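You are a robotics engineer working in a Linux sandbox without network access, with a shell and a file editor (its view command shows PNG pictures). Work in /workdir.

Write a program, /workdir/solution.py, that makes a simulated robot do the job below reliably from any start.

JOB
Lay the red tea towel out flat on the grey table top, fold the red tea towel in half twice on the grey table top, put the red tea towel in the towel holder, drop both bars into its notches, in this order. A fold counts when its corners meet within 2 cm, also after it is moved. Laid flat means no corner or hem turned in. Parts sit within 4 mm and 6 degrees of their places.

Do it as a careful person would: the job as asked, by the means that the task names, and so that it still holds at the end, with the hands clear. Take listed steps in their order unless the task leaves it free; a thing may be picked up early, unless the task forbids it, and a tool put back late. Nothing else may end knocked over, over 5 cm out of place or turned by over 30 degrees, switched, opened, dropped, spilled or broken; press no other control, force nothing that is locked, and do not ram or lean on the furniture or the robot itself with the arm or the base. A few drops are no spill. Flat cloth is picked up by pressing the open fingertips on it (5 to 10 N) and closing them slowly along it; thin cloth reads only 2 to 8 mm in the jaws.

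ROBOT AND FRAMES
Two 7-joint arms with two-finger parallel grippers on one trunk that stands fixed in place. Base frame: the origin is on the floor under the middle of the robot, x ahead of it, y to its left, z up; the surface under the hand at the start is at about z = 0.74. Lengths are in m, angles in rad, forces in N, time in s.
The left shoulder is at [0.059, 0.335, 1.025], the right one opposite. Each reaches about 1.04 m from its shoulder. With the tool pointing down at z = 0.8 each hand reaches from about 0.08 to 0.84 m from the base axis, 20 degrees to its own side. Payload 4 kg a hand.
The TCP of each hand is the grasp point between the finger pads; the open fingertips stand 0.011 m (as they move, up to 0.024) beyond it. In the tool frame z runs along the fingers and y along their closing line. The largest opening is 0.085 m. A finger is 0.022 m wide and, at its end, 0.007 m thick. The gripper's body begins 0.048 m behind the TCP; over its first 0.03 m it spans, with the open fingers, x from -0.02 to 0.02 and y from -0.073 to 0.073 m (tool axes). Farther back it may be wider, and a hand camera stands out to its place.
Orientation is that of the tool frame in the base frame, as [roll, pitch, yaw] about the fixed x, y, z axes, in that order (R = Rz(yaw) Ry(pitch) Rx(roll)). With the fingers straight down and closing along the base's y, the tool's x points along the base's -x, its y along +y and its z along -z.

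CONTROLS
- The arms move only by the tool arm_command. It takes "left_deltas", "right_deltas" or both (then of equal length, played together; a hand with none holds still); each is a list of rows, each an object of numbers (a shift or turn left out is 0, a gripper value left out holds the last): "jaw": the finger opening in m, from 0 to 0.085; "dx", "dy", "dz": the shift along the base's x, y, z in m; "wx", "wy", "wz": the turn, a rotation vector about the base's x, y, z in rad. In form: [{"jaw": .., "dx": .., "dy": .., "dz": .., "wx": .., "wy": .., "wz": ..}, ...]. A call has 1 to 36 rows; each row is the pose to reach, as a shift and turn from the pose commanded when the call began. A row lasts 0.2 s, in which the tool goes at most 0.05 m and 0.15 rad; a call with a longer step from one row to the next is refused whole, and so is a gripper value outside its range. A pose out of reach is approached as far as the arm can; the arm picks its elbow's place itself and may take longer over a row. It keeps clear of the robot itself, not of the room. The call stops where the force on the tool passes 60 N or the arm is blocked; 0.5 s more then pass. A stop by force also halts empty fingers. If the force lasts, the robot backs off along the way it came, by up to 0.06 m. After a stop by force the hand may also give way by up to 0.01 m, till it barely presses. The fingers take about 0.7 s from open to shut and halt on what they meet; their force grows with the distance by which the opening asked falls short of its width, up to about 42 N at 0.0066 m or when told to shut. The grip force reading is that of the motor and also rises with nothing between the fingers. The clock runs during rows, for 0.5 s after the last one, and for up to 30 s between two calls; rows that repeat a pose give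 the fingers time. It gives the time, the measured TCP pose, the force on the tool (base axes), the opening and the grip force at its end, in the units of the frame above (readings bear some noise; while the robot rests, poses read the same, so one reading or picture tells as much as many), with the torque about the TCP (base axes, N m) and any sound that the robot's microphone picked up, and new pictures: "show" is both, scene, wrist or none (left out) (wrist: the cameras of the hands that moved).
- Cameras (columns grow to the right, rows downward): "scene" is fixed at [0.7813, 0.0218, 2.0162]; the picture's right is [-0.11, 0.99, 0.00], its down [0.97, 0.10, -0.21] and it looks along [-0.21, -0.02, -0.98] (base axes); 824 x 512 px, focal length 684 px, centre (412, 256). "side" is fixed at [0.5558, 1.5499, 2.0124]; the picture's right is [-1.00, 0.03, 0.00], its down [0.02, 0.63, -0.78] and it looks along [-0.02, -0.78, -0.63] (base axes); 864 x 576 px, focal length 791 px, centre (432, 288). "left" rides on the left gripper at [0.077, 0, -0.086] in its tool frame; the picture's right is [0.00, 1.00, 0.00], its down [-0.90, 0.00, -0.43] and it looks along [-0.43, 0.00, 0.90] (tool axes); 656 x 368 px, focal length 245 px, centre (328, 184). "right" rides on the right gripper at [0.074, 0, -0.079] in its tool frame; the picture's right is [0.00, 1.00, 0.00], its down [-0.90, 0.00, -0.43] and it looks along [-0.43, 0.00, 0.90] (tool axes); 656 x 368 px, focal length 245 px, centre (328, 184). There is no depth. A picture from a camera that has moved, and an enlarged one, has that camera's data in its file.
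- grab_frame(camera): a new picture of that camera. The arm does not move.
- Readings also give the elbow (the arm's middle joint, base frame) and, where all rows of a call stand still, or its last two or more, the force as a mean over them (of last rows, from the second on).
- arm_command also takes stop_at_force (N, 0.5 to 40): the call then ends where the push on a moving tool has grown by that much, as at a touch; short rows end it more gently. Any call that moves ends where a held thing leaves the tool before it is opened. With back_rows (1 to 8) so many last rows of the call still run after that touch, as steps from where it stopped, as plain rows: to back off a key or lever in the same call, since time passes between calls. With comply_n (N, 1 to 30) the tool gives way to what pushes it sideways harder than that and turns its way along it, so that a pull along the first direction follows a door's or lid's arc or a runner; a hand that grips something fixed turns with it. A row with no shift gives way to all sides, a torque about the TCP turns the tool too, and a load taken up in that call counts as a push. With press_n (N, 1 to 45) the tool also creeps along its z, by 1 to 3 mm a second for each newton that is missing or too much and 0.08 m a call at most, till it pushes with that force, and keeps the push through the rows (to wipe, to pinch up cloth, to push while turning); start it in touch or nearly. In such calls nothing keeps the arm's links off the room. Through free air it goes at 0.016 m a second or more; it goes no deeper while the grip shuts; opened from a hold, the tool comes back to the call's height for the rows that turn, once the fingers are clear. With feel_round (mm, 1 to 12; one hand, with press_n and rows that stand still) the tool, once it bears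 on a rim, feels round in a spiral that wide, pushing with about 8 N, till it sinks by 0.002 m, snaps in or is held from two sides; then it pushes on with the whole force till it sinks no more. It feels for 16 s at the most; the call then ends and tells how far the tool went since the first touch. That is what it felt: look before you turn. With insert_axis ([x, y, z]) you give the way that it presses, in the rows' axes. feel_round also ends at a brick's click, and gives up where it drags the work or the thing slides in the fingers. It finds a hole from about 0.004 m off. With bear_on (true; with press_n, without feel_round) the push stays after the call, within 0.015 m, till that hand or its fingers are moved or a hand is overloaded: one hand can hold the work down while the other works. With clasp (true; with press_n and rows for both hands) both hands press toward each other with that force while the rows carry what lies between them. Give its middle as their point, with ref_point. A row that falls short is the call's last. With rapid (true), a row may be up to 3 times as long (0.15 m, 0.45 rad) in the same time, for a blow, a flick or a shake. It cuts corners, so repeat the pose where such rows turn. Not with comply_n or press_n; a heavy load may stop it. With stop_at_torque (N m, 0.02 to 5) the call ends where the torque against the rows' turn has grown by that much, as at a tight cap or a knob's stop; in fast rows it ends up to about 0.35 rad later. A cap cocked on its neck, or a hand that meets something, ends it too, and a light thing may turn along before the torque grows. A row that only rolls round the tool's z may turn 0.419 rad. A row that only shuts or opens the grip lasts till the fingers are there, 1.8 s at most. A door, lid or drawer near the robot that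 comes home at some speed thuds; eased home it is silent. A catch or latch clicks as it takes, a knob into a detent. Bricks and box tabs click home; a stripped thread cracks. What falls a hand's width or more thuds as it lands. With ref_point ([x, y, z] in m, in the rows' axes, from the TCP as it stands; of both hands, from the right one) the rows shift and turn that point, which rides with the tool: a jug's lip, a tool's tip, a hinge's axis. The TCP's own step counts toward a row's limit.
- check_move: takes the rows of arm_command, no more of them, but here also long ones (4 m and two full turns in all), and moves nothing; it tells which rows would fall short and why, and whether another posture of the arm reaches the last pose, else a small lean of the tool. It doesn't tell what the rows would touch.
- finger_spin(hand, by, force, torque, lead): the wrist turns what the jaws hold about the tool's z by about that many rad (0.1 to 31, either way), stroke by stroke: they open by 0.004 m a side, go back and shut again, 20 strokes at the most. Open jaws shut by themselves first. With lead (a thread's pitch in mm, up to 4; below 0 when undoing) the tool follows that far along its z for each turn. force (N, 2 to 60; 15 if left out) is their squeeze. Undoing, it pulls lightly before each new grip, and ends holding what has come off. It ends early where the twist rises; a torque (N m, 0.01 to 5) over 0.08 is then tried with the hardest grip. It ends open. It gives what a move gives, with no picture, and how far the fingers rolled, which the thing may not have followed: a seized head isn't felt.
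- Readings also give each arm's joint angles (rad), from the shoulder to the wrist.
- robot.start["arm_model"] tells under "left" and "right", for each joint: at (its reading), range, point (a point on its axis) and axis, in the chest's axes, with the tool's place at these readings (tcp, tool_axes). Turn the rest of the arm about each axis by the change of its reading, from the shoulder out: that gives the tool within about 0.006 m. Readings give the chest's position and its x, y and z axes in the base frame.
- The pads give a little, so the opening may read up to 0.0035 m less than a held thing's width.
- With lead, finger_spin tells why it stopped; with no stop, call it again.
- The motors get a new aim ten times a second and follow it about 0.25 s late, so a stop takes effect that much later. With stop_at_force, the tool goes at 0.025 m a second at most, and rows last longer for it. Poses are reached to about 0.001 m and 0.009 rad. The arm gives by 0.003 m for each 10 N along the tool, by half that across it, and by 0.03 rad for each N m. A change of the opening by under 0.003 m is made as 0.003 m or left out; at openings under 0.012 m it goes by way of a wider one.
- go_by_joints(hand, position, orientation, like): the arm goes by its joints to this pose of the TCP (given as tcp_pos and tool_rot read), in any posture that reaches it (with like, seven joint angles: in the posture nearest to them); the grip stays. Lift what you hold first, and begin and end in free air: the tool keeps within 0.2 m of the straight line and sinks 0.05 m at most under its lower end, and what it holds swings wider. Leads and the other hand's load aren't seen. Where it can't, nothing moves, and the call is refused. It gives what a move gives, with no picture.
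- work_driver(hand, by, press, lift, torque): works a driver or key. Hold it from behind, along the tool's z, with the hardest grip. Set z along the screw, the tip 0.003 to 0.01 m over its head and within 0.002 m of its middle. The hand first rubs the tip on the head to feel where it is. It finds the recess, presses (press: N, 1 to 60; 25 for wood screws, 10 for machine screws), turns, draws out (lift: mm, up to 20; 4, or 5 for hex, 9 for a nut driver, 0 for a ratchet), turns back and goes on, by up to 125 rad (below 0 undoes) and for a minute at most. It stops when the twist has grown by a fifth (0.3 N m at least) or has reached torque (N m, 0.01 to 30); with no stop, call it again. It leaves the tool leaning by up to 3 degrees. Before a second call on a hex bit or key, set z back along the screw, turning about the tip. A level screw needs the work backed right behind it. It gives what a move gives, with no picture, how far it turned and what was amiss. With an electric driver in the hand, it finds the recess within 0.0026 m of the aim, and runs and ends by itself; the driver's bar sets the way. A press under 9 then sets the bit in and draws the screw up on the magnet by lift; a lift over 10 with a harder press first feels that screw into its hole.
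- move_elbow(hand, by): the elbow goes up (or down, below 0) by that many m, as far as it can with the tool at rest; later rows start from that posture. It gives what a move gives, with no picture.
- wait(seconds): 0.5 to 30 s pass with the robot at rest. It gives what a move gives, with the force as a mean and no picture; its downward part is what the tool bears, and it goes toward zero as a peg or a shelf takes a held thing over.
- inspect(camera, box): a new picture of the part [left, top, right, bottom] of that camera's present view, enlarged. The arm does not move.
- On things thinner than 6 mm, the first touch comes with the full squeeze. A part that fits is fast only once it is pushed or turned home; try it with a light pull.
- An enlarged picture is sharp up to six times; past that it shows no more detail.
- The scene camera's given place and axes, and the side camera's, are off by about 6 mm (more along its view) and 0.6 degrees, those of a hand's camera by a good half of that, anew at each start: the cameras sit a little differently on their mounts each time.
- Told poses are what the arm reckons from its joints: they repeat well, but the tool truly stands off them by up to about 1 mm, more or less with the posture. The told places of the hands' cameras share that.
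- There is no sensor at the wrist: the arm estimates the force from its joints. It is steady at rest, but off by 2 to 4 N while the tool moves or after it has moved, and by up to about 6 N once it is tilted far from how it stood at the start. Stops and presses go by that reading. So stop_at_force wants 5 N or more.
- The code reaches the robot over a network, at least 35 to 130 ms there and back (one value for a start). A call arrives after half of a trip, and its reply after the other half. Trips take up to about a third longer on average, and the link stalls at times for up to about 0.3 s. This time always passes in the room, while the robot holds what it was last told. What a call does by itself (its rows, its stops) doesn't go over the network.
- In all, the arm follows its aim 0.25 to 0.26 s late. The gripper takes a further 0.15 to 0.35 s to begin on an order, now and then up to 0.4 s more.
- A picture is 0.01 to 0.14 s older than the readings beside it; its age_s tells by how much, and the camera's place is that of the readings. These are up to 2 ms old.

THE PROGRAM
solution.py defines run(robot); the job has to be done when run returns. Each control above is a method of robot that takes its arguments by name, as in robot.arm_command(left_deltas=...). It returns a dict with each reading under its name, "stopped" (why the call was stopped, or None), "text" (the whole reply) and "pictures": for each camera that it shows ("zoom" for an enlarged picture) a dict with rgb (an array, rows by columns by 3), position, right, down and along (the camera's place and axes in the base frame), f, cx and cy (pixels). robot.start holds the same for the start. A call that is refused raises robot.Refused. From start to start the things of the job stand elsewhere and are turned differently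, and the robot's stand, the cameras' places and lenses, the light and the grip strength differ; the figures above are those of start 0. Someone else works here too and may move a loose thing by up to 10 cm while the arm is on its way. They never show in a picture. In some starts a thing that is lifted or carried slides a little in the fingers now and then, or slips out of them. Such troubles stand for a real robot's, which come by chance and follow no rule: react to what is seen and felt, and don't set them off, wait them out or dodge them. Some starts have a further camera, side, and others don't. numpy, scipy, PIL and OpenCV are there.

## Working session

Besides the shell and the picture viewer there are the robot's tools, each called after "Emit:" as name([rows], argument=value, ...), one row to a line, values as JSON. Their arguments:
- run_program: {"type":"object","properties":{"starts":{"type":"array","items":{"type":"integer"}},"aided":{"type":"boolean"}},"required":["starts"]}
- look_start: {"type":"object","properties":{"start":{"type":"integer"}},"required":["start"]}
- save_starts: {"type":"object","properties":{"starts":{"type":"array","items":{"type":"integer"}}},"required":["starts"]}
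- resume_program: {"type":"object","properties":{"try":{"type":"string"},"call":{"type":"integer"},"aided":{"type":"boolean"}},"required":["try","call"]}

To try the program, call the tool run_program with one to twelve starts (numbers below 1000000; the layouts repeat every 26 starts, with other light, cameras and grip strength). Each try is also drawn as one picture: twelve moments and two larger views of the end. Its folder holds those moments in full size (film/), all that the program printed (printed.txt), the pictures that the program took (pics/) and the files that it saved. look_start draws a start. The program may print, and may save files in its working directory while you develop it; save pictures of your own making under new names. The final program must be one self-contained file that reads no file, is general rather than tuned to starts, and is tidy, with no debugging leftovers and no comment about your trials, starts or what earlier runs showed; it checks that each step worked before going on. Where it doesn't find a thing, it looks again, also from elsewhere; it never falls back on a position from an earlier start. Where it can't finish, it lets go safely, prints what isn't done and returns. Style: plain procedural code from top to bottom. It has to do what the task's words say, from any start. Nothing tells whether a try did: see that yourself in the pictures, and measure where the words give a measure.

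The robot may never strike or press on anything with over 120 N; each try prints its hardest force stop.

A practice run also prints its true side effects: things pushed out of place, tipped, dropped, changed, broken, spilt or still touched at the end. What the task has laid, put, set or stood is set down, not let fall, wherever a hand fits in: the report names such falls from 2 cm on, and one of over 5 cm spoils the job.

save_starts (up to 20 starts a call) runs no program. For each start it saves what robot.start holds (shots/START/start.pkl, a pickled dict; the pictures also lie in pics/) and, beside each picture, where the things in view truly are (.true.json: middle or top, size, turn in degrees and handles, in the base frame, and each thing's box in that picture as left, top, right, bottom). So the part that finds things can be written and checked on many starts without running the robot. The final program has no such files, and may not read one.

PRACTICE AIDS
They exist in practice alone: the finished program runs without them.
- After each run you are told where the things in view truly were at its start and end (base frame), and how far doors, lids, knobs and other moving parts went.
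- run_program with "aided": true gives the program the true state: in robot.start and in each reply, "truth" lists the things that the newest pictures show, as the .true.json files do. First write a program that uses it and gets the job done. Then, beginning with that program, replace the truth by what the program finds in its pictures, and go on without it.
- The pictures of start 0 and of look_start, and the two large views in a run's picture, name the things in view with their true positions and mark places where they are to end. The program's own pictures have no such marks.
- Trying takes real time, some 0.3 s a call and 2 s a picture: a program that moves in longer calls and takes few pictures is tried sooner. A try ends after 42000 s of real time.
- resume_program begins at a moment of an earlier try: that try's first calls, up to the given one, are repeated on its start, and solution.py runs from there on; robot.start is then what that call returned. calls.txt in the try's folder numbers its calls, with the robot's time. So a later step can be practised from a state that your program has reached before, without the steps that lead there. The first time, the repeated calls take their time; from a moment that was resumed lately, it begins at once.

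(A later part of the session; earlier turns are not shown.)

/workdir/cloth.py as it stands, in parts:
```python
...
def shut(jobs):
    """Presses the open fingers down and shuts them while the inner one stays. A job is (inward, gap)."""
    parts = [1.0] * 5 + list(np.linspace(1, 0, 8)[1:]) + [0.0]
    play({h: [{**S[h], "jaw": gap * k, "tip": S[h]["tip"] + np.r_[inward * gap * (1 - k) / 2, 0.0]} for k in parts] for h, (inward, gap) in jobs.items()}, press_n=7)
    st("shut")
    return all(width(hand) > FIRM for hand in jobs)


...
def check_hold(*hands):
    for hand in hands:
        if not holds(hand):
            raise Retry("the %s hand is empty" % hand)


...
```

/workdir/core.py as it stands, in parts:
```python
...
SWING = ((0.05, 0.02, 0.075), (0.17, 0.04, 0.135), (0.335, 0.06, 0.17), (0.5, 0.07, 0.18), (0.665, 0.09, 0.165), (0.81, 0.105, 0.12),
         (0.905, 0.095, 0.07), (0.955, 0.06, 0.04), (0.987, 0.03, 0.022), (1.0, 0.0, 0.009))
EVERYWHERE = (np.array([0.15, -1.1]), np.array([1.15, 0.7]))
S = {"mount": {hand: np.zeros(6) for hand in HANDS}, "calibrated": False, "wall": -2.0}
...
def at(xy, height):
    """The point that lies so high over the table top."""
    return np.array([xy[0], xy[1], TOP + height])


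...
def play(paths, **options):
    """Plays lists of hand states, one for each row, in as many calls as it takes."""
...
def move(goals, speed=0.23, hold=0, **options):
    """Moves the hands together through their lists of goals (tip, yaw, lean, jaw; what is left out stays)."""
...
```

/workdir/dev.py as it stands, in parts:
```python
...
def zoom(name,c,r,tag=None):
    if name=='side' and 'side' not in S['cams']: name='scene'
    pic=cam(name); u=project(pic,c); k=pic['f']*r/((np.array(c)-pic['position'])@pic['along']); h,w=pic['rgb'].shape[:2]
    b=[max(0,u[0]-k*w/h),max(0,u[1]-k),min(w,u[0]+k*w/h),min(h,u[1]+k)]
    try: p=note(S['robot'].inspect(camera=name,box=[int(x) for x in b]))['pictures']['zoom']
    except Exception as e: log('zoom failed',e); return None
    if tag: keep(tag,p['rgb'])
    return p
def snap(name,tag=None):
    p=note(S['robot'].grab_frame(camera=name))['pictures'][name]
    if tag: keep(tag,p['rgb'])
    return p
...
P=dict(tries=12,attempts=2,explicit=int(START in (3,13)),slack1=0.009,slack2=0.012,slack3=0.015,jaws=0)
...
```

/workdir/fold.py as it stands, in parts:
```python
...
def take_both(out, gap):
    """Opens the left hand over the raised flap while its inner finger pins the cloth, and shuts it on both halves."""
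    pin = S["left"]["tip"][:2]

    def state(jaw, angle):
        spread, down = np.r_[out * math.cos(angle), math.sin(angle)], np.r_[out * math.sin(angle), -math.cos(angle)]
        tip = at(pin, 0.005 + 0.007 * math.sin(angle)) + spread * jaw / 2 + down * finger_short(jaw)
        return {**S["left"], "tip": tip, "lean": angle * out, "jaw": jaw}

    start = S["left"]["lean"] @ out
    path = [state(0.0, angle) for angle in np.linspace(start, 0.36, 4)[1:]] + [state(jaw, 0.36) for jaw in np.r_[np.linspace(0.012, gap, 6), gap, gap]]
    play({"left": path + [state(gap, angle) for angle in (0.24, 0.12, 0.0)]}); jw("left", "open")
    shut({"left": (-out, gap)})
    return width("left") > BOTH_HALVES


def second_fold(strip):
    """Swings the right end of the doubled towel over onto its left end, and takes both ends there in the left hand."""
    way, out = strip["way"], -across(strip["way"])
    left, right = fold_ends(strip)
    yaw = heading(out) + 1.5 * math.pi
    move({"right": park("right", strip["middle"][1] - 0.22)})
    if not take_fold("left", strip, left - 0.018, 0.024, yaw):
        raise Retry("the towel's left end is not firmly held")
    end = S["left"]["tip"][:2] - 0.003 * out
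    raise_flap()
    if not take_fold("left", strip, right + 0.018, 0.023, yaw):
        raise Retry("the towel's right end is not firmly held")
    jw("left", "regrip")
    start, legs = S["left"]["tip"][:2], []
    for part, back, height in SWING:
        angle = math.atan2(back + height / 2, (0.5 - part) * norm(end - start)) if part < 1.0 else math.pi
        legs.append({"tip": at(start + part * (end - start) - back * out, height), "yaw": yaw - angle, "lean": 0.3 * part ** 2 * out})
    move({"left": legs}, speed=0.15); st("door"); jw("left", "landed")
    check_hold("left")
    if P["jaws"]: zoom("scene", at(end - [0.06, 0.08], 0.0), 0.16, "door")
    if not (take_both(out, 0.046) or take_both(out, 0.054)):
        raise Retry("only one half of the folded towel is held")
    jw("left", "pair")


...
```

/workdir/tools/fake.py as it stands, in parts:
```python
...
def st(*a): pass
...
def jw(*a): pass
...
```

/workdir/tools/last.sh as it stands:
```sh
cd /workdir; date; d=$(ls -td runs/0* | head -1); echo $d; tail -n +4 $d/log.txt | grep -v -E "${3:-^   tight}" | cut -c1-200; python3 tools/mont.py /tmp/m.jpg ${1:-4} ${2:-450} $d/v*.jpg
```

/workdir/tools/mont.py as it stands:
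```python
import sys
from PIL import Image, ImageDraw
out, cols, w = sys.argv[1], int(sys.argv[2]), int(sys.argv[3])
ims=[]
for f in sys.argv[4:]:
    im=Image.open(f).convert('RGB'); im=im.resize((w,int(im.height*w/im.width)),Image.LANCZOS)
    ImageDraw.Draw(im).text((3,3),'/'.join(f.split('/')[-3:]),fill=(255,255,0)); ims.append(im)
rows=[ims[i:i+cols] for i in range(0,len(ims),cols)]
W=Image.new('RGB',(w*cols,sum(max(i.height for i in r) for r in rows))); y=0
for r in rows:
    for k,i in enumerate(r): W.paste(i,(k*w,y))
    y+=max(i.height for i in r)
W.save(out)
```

View /tmp/m.jpg

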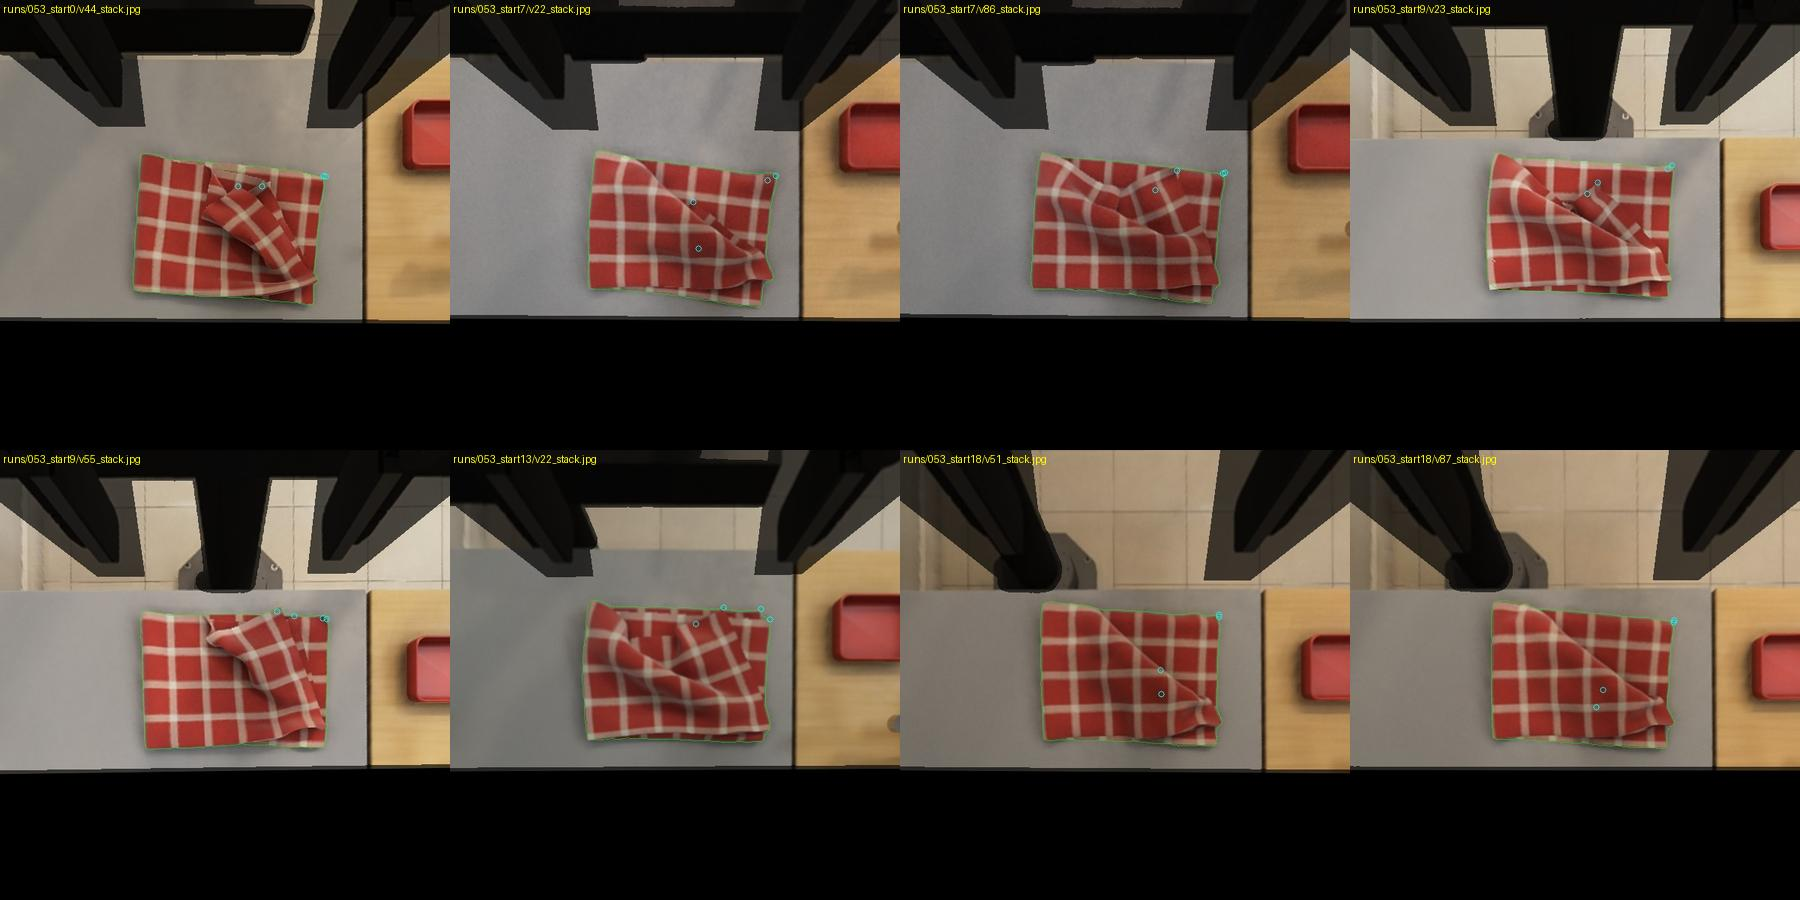

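```bash
cd /workdir; python3 - <<'E'
exec(open('/dev/stdin').read()) if 0 else None
open('tools/ed.py','w').write('''def sub(path, old, new, count=1):
    s=open(path).read(); assert s.count(old)>=1,(path,old); s=s.replace(old,new) if count==0 else s.replace(old,new,count); open(path,'w').write(s)
def between(path,a,b,new):
    s=open(path).read(); i=s.index(a); j=s.index(b,i); open(path,'w').write(s[:i]+new+s[j:])
''')
exec(open('tools/ed.py').read())
between('core.py','SWING =','EVERYWHERE','''SWING = ((0.05, 0.02, 0.075, 0.15), (0.17, 0.05, 0.135, 0.5), (0.335, 0.085, 0.175, 0.95), (0.5, 0.11, 0.19, 1.57), (0.63, 0.125, 0.185, 2.1),
         (0.74, 0.12, 0.17, 2.5), (0.81, 0.05, 0.135, 2.9), (0.86, 0.015, 0.1, math.pi), (0.93, 0.01, 0.06, math.pi), (0.98, 0.01, 0.03, math.pi), (1.0, 0.0, 0.009, math.pi))
''')
between('fold.py','    for part, back, height in SWING:','    check_hold("left")\n    if P["jaws"]','''    for part, back, height, angle in SWING:
        legs.append({"tip": at(start + part * (end - start) - back * out, height), "yaw": yaw - angle, "lean": max(0.0, 2 * part - 1.7) * out})
    if P["jaws"]:
        for a, b in ((0, 4), (4, 6), (6, 8), (8, 9)):
            move({"left": legs[a:b]}, speed=0.15); st("swing"); zoom("scene", at(end - [0.06, 0.16], 0.05), 0.18, "swing")
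        snap("left", "hover"); legs = legs[9:]
    move({"left": legs}, speed=0.15); st("door"); jw("left", "landed")
''')
E
python3 tools/names.py core.py find.py cloth.py fold.py bars.py main.py dev.py exp.py solution.py; python3 tools/fake.py fold | cut -c1-100
```

```text
unused: ['begin', 'drop_bars', 'find_holder', 'find_zone', 'jaws', 'jz', 'next_variant', 'on_plane', 'set_table', 'stow_towel', 'tryit']
(0.578, 0.026) sv:e1 f1: door:e1d6 sq:g20[l4 0.10]e4 lk: in:w48[([-0.0, -0.103], 0)] fb:
(0.678, -0.424) sv: f1: door:e2d6 sq:g27 lk: in:[([-0.0, -0.101], 0)] fb:
(0.578, -0.374) sv: f1: door:e1d5 sq:g25[r4 0.10] lk: in:[([-0.0, -0.102], 0)] fb:
(0.678, 0.026) sv: f1: door:e1d4 sq:g27 lk: in:w22e1[([0.0, -0.102], 0)] fb:
(0.778, 0.026) sv: f1: door:e1d7 sq:g28 lk: in:[([0.002, -0.104], -1)] fb:
(0.578, -0.174) sv: f1:[l4 0.10] door:e1d4 sq:g21[r4 0.09] lk: in:[([-0.0, -0.103], 0)] fb:
(0.728, -0.324) sv: f1: door:e2d6 sq:g27 lk: in:[([0.0, -0.102], -1)] fb:
(0.728, -0.024) sv: f1: door: sq:g27 lk: in:[([0.0, -0.103], -1)] fb:
(0.628, -0.024) sv:e2 f1: door:e2d6 sq:g24e5 lk: in:[([-0.0, -0.103], 0)] fb:
(0.678, -0.074) sv:[r7 0.09]e1d5 f1: door:e1d4 sq:g27 lk: in:[([0.0, -0.102], 0)] fb:
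(0.578, -0.274) sv: f1:[l4 0.09] door:e1d5 sq:g16[r4 0.10] lk: in:[([-0.0, -0.103], 0)] fb:
(0.778, -0.224) sv: f1: door:e2d6 sq:g27 lk: in:[([0.002, -0.104], -1)] fb:
(0.628, -0.224) sv: f1:[l4 0.10] door:e1d4 sq:g23[r4 0.09] lk: in:[([-0.0, -0.103], 0)] fb:
(0.778, -0.124) sv: f1: door: sq:g27 lk: in:[([0.002, -0.104], -1)] fb:
```

Emit:
resume_program(try="030_start13", call=64, aided=true)

```text
start 13: the program ran to its end; ended at 282 s after 41 calls; force stops 0; side effects: none; picture: runs/055_start13/film.png
truly, at the start (base frame, m): red tea towel middle [0.476, 0.128, 0.765], its own corners [[0.43, 0.209, 0.746], [0.386, 0.098, 0.741], [0.46, 0.003, 0.782], [0.596, 0.232, 0.741]], 19% lying open; grey table top top [0.628, -0.024, 0.74], turned -90.0 degrees; towel holder top [0.568, -0.324, 0.748], turned -90.0 degrees; dark wooden bar middle [0.334, -0.237, 0.751], turned 6.0 degrees; dark wooden bar middle [0.403, -0.319, 0.751], turned -180.0 degrees; towel holder middle [0.568, -0.324, 0.77], turned -90.0 degrees
truly, at the end (base frame, m): red tea towel middle [0.564, 0.129, 0.745], its own corners [[0.479, 0.255, 0.75], [0.476, 0.243, 0.745], [0.479, 0.237, 0.759], [0.493, 0.211, 0.745]], 25% lying open; grey table top top [0.628, -0.024, 0.74], turned -90.0 degrees; towel holder top [0.568, -0.324, 0.748], turned -90.0 degrees; dark wooden bar middle [0.334, -0.237, 0.751], turned 6.0 degrees; dark wooden bar middle [0.403, -0.319, 0.751], turned -180.0 degrees; tap handle middle [0.478, 0.724, 0.892], turned -90.0 degrees; ribbed cover nut middle [0.518, 0.724, 0.852], turned -90.0 degrees; scrap dish middle [0.393, 0.584, 0.751], turned -90.0 degrees; scaled cartridge middle [0.466, 0.869, 0.774], turned -90.0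 degrees
```

```bash
cd /workdir; bash tools/last.sh 4 450 | sed -E 's/ real=[0-9]+//; s/ F=\[[^]]*\]//g'
```

```text
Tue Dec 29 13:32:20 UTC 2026
runs/055_start13
box [0.456, 0.19] 90.0 0.4936 0.1783 0.0079 0.0062 [0.001, 0.008, 0.003, 0.004] [0.501, 0.19] free 1.0
   elbow left 0.414 0.1987 0.213 1.6 None
   elbow left 0.414 -0.6516 -0.646 4.6 None
[shut] t=216.1 l:[0.529, 0.416, 0.743] y270 w=0.0027 r:[0.39, -0.36, 0.989] y180 w=0.0852
       [[0.375, 0.436, 0.754], [0.38, 0.431, 0.751], [0.375, -0.059, 0.741], [0.375, -0.055, 0.743]] 0.5 0.755 
[shut] t=229.5 l:[0.53, -0.039, 0.743] y270 w=0.0045 r:[0.39, -0.36, 0.989] y180 w=0.0852
       [[0.368, 0.433, 0.754], [0.373, 0.428, 0.751], [0.379, -0.061, 0.741], [0.379, -0.056, 0.743]] 0.5 0.754 
[swing] t=233.3 l:[0.415, 0.189, 0.925] y180 w=0.0027 r:[0.39, -0.359, 0.989] y180 w=0.0852
       [[0.368, 0.433, 0.754], [0.373, 0.428, 0.751], [0.378, 0.15, 0.771], [0.374, 0.185, 0.774]] 0.3 0.936 
[swing] t=236.4 l:[0.408, 0.298, 0.911] y127 w=0.0027 r:[0.39, -0.36, 0.989] y180 w=0.0852
       [[0.368, 0.433, 0.754], [0.373, 0.428, 0.751], [0.392, 0.33, 0.751], [0.397, 0.332, 0.757]] 0.28 0.922 
[swing] t=238.1 l:[0.512, 0.352, 0.84] y90 w=0.0027 r:[0.39, -0.36, 0.989] y180 w=0.0852
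       [[0.368, 0.433, 0.754], [0.373, 0.428, 0.751], [0.4, 0.353, 0.752], [0.417, 0.358, 0.745]] 0.27 0.851 
[swing] t=239.3 l:[0.515, 0.383, 0.8] y90 w=0.0027 r:[0.39, -0.36, 0.989] y180 w=0.0852
       [[0.368, 0.433, 0.754], [0.373, 0.428, 0.751], [0.394, 0.356, 0.754], [0.41, 0.363, 0.744]] 0.26 0.812 
[door] t=240.8 l:[0.526, 0.416, 0.75] y90 w=0.0027 r:[0.39, -0.359, 0.989] y180 w=0.0852
       [[0.368, 0.438, 0.754], [0.372, 0.432, 0.75], [0.382, 0.368, 0.751], [0.405, 0.372, 0.743]] 0.25 0.784 
[shut] t=247.8 l:[0.528, 0.416, 0.744] y90 w=0.0024 r:[0.39, -0.36, 0.989] y180 w=0.0852
       [[0.374, 0.442, 0.754], [0.378, 0.436, 0.75], [0.386, 0.371, 0.751], [0.408, 0.375, 0.743]] 0.25 0.785 
[shut] t=254.8 l:[0.529, 0.416, 0.745] y90 w=0.0039 r:[0.39, -0.36, 0.989] y180 w=0.0852
       [[0.375, 0.443, 0.754], [0.379, 0.437, 0.75], [0.386, 0.372, 0.751], [0.409, 0.375, 0.743]] 0.24 0.785 
[shut] t=263.0 l:[0.528, 0.416, 0.745] y90 w=0.0039 r:[0.518, 0.218, 0.746] y90 w=0.0036
       [[0.371, 0.439, 0.754], [0.376, 0.434, 0.75], [0.385, 0.369, 0.751], [0.407, 0.373, 0.743]] 0.23 0.785 
[hang] t=266.1 l:[0.454, 0.227, 0.946] y90 w=0.0039 r:[0.453, 0.029, 0.944] y90 w=0.0021
       [[0.447, 0.256, 0.78], [0.471, 0.237, 0.781], [0.425, 0.237, 0.79], [0.44, 0.204, 0.8]] 0.07 0.963 
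gaps [0.031, 0.038, 0.056, 0.047, 0.031, 0.049]
[over] t=269.1 l:[0.239, 0.227, 0.82] y90 w=0.0039 r:[0.24, 0.031, 0.82] y90 w=0.0021
       [[0.245, 0.256, 0.656], [0.258, 0.236, 0.656], [0.211, 0.239, 0.664], [0.224, 0.21, 0.673]] 0.07 0.836 
[laid] t=272.7 l:[0.637, 0.227, 0.752] y90 w=0.0039 r:[0.636, 0.031, 0.753] y90 w=0.0021
       [[0.479, 0.255, 0.749], [0.476, 0.243, 0.745], [0.48, 0.237, 0.759], [0.494, 0.211, 0.745]] 0.25 0.771 
gaps [0.013, 0.033, 0.046, 0.016, 0.02, 0.036]
box [0.563, 0.131] -89.2 0.2467 0.1758 0.008 0.0062 [0.004, 0.004, 0.008, 0.011] [0.255, 0.179] free 1.0
[stack] t=282.1 l:[0.39, 0.558, 0.99] y180 w=0.03 r:[0.548, 0.123, 0.952] y180 w=0.0852
       [[0.479, 0.255, 0.75], [0.476, 0.243, 0.745], [0.479, 0.237, 0.759], [0.493, 0.211, 0.745]] 0.25 0.767 
```

View /tmp/m.jpg

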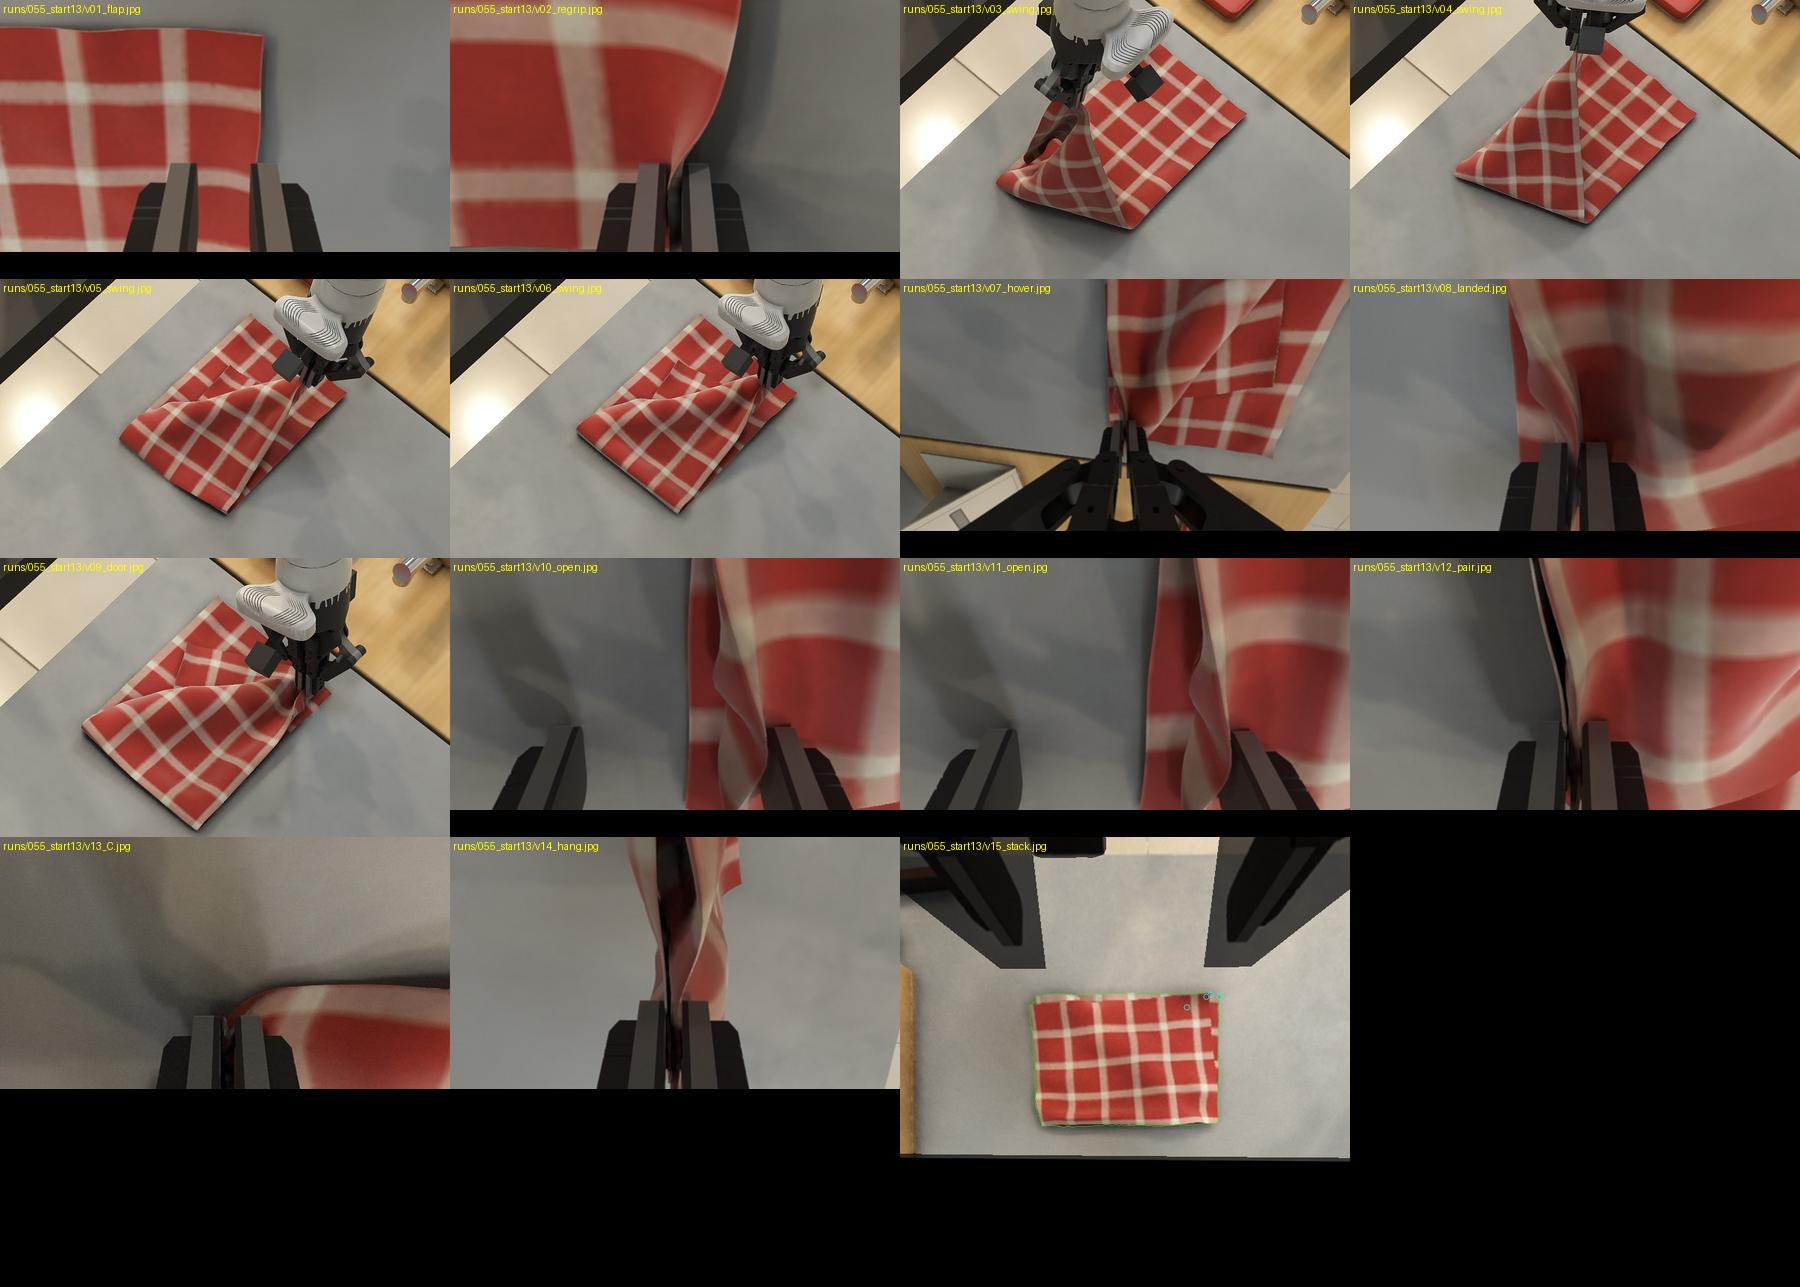

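```bash
cd /workdir; python3 - <<'E'
exec(open('tools/ed.py').read())
between('core.py','SWING =','EVERYWHERE','''SWING = ((0.05, 0.0, 0.07, 0.2), (0.17, 0.0, 0.125, 0.6), (0.335, 0.0, 0.16, 1.1), (0.5, 0.0, 0.17, 1.57), (0.63, 0.0, 0.165, 2.0),
         (0.74, 0.01, 0.145, 2.4), (0.83, 0.02, 0.115, 2.8), (0.9, 0.03, 0.085, math.pi), (0.95, 0.03, 0.055, math.pi), (0.985, 0.018, 0.028, math.pi), (1.0, 0.0, 0.011, math.pi))
''')
sub('fold.py','max(0.0, 2 * part - 1.7) * out','np.interp(part, [0.8, 0.99], [0.0, 0.55]) * out')
between('fold.py','    start = S["left"]["lean"] @ out','    shut({"left": (-out, gap)})','''    start = S["left"]["lean"] @ out
    path = [state(0.0, angle) for angle in np.linspace(start, 0.55, 2 + int(abs(0.55 - start) / 0.12))[1:]]
    path += [state(jaw, 0.55) for jaw in np.r_[np.linspace(0.012, gap, 6), gap]]
    play({"left": path + [state(gap, angle) for angle in np.linspace(0.55, 0.0, 6)[1:]]}); jw("left", "open")
''')
E
python3 tools/fake.py fold | cut -c1-100
```

```text
(0.578, 0.026) sv:e1 f1: door:e1d6 sq:g20[l4 0.10]e6 lk: in:w48[([-0.0, -0.103], 0)] fb:
(0.678, -0.424) sv: f1: door:e2d6 sq:g27 lk: in:[([-0.0, -0.101], 0)] fb:
(0.578, -0.374) sv: f1: door:e1d5 sq:g25[r4 0.10] lk: in:[([-0.0, -0.102], 0)] fb:
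(0.678, 0.026) sv: f1: door:e1d4 sq:g27 lk: in:w22e1[([0.0, -0.102], 0)] fb:
(0.778, 0.026) sv: f1: door:e1d7 sq:g28 lk: in:[([0.002, -0.104], -1)] fb:
(0.578, -0.174) sv: f1:[l4 0.10] door:[l4 0.09]e1d4 sq:g21[l5 0.03]e1 lk:[l5 0.03] in:[l5 0.03][([-0
(0.728, -0.324) sv: f1: door:e2d6 sq:g27 lk: in:[([0.0, -0.102], -1)] fb:
(0.728, -0.024) sv: f1: door: sq:g27 lk: in:[([0.0, -0.103], -1)] fb:
(0.628, -0.024) sv:e2 f1: door:e2d6 sq:g24 lk: in:[([-0.0, -0.103], 0)] fb:
(0.678, -0.074) sv:[r7 0.09]e1d5 f1: door:[l4 0.10]e1d4 sq:g27e1 lk: in:[([0.0, -0.102], 0)] fb:
(0.578, -0.274) sv: f1:[l4 0.09] door:[l4 -67.91]e1d5FLIP!!a hand fell short of its goal sq:FLIP!!th
(0.778, -0.224) sv: f1: door:e2d6 sq:g27 lk: in:[([0.002, -0.104], -1)] fb:
(0.628, -0.224) sv: f1:[l4 0.10] door:e1d4 sq:g23[r4 0.09] lk: in:[([-0.0, -0.103], 0)] fb:
(0.778, -0.124) sv: f1: door: sq:g27 lk: in:[([0.002, -0.104], -1)] fb:
```

Emit:
resume_program(try="030_start13", call=64, aided=true)

```text
start 13: the program ran to its end; ended at 276 s after 38 calls; force stops 0; side effects: none; picture: runs/056_start13/film.png
truly, at the start (base frame, m): red tea towel middle [0.476, 0.128, 0.765], its own corners [[0.43, 0.209, 0.746], [0.386, 0.098, 0.741], [0.46, 0.003, 0.782], [0.596, 0.232, 0.741]], 19% lying open; grey table top top [0.628, -0.024, 0.74], turned -90.0 degrees; towel holder top [0.568, -0.324, 0.748], turned -90.0 degrees; dark wooden bar middle [0.334, -0.237, 0.751], turned 6.0 degrees; dark wooden bar middle [0.403, -0.319, 0.751], turned -180.0 degrees; towel holder middle [0.568, -0.324, 0.77], turned -90.0 degrees
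truly, at the end (base frame, m): red tea towel middle [0.564, 0.132, 0.745], its own corners [[0.474, 0.252, 0.753], [0.475, 0.247, 0.748], [0.48, 0.24, 0.755], [0.514, 0.187, 0.743]], 26% lying open; grey table top top [0.628, -0.024, 0.74], turned -90.0 degrees; towel holder top [0.568, -0.324, 0.748], turned -90.0 degrees; dark wooden bar middle [0.334, -0.237, 0.751], turned 6.0 degrees; dark wooden bar middle [0.403, -0.319, 0.751], turned -180.0 degrees; tap handle middle [0.478, 0.724, 0.892], turned -90.0 degrees; ribbed cover nut middle [0.518, 0.724, 0.852], turned -90.0 degrees; scrap dish middle [0.393, 0.584, 0.751], turned -90.0 degrees; scaled cartridge middle [0.466, 0.869, 0.774], turned -90.0 degrees
```

```bash
cd /workdir; bash tools/last.sh 4 450 | sed -E 's/ real=[0-9]+//; s/ F=\[[^]]*\]//g' | tail -n +9
```

```text
       [[0.373, 0.436, 0.754], [0.377, 0.43, 0.751], [0.378, -0.06, 0.741], [0.378, -0.055, 0.743]] 0.49 0.754 
[swing] t=232.1 l:[0.525, 0.19, 0.905] y180 w=0.0027 r:[0.39, -0.36, 0.99] y180 w=0.0852
       [[0.371, 0.434, 0.754], [0.376, 0.429, 0.751], [0.512, 0.13, 0.754], [0.507, 0.136, 0.759]] 0.29 0.917 
[swing] t=235.1 l:[0.517, 0.298, 0.886] y133 w=0.0027 r:[0.39, -0.36, 0.99] y180 w=0.0852
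       [[0.371, 0.434, 0.754], [0.376, 0.429, 0.751], [0.455, 0.228, 0.757], [0.462, 0.226, 0.759]] 0.25 0.897 
[swing] t=237.1 l:[0.497, 0.371, 0.825] y90 w=0.0027 r:[0.39, -0.36, 0.99] y180 w=0.0852
       [[0.371, 0.434, 0.754], [0.376, 0.429, 0.751], [0.45, 0.272, 0.753], [0.468, 0.264, 0.755]] 0.25 0.836 
[swing] t=238.4 l:[0.496, 0.394, 0.795] y90 w=0.0027 r:[0.39, -0.359, 0.99] y180 w=0.0852
       [[0.371, 0.434, 0.754], [0.376, 0.429, 0.751], [0.448, 0.291, 0.758], [0.455, 0.288, 0.766]] 0.25 0.805 
[door] t=239.9 l:[0.526, 0.416, 0.751] y90 w=0.0027 r:[0.39, -0.36, 0.99] y180 w=0.0852
       [[0.37, 0.436, 0.754], [0.375, 0.431, 0.75], [0.445, 0.316, 0.755], [0.445, 0.315, 0.762]] 0.25 0.784 
[shut] t=247.1 l:[0.529, 0.416, 0.746] y90 w=0.0072 r:[0.39, -0.36, 0.99] y180 w=0.0852
       [[0.369, 0.436, 0.754], [0.373, 0.431, 0.75], [0.444, 0.317, 0.755], [0.444, 0.316, 0.761]] 0.24 0.783 
[shut] t=255.3 l:[0.529, 0.416, 0.746] y90 w=0.0072 r:[0.517, 0.218, 0.747] y90 w=0.0048
       [[0.365, 0.433, 0.754], [0.369, 0.428, 0.75], [0.443, 0.317, 0.754], [0.443, 0.315, 0.76]] 0.23 0.779 
[hang] t=258.4 l:[0.452, 0.228, 0.945] y90 w=0.0033 r:[0.454, 0.03, 0.945] y90 w=0.0024
       [[0.439, 0.245, 0.768], [0.449, 0.237, 0.77], [0.455, 0.176, 0.805], [0.458, 0.171, 0.817]] 0.08 0.967 
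gaps [0.013, 0.013, 0.091, 0.071, 0.08, 0.082]
[over] t=262.1 l:[0.241, 0.227, 0.82] y90 w=0.0033 r:[0.241, 0.031, 0.822] y90 w=0.0024
       [[0.224, 0.245, 0.644], [0.232, 0.235, 0.647], [0.22, 0.233, 0.664], [0.24, 0.176, 0.69]] 0.07 0.842 
[laid] t=265.6 l:[0.636, 0.228, 0.753] y90 w=0.0033 r:[0.635, 0.031, 0.751] y90 w=0.0024
       [[0.473, 0.253, 0.752], [0.474, 0.247, 0.748], [0.478, 0.239, 0.754], [0.513, 0.187, 0.743]] 0.23 0.784 
gaps [0.007, 0.064, 0.077, 0.011, 0.014, 0.072]
box [0.564, 0.133] -89.3 0.2423 0.1807 0.0077 0.0051 [0.0, 0.004, 0.005, 0.011] [0.245, 0.188] free 1.0
[stack] t=275.7 l:[0.391, 0.558, 0.99] y180 w=0.03 r:[0.547, 0.123, 0.951] y180 w=0.0852
       [[0.474, 0.252, 0.753], [0.475, 0.247, 0.748], [0.48, 0.24, 0.755], [0.514, 0.187, 0.743]] 0.26 0.768 
```

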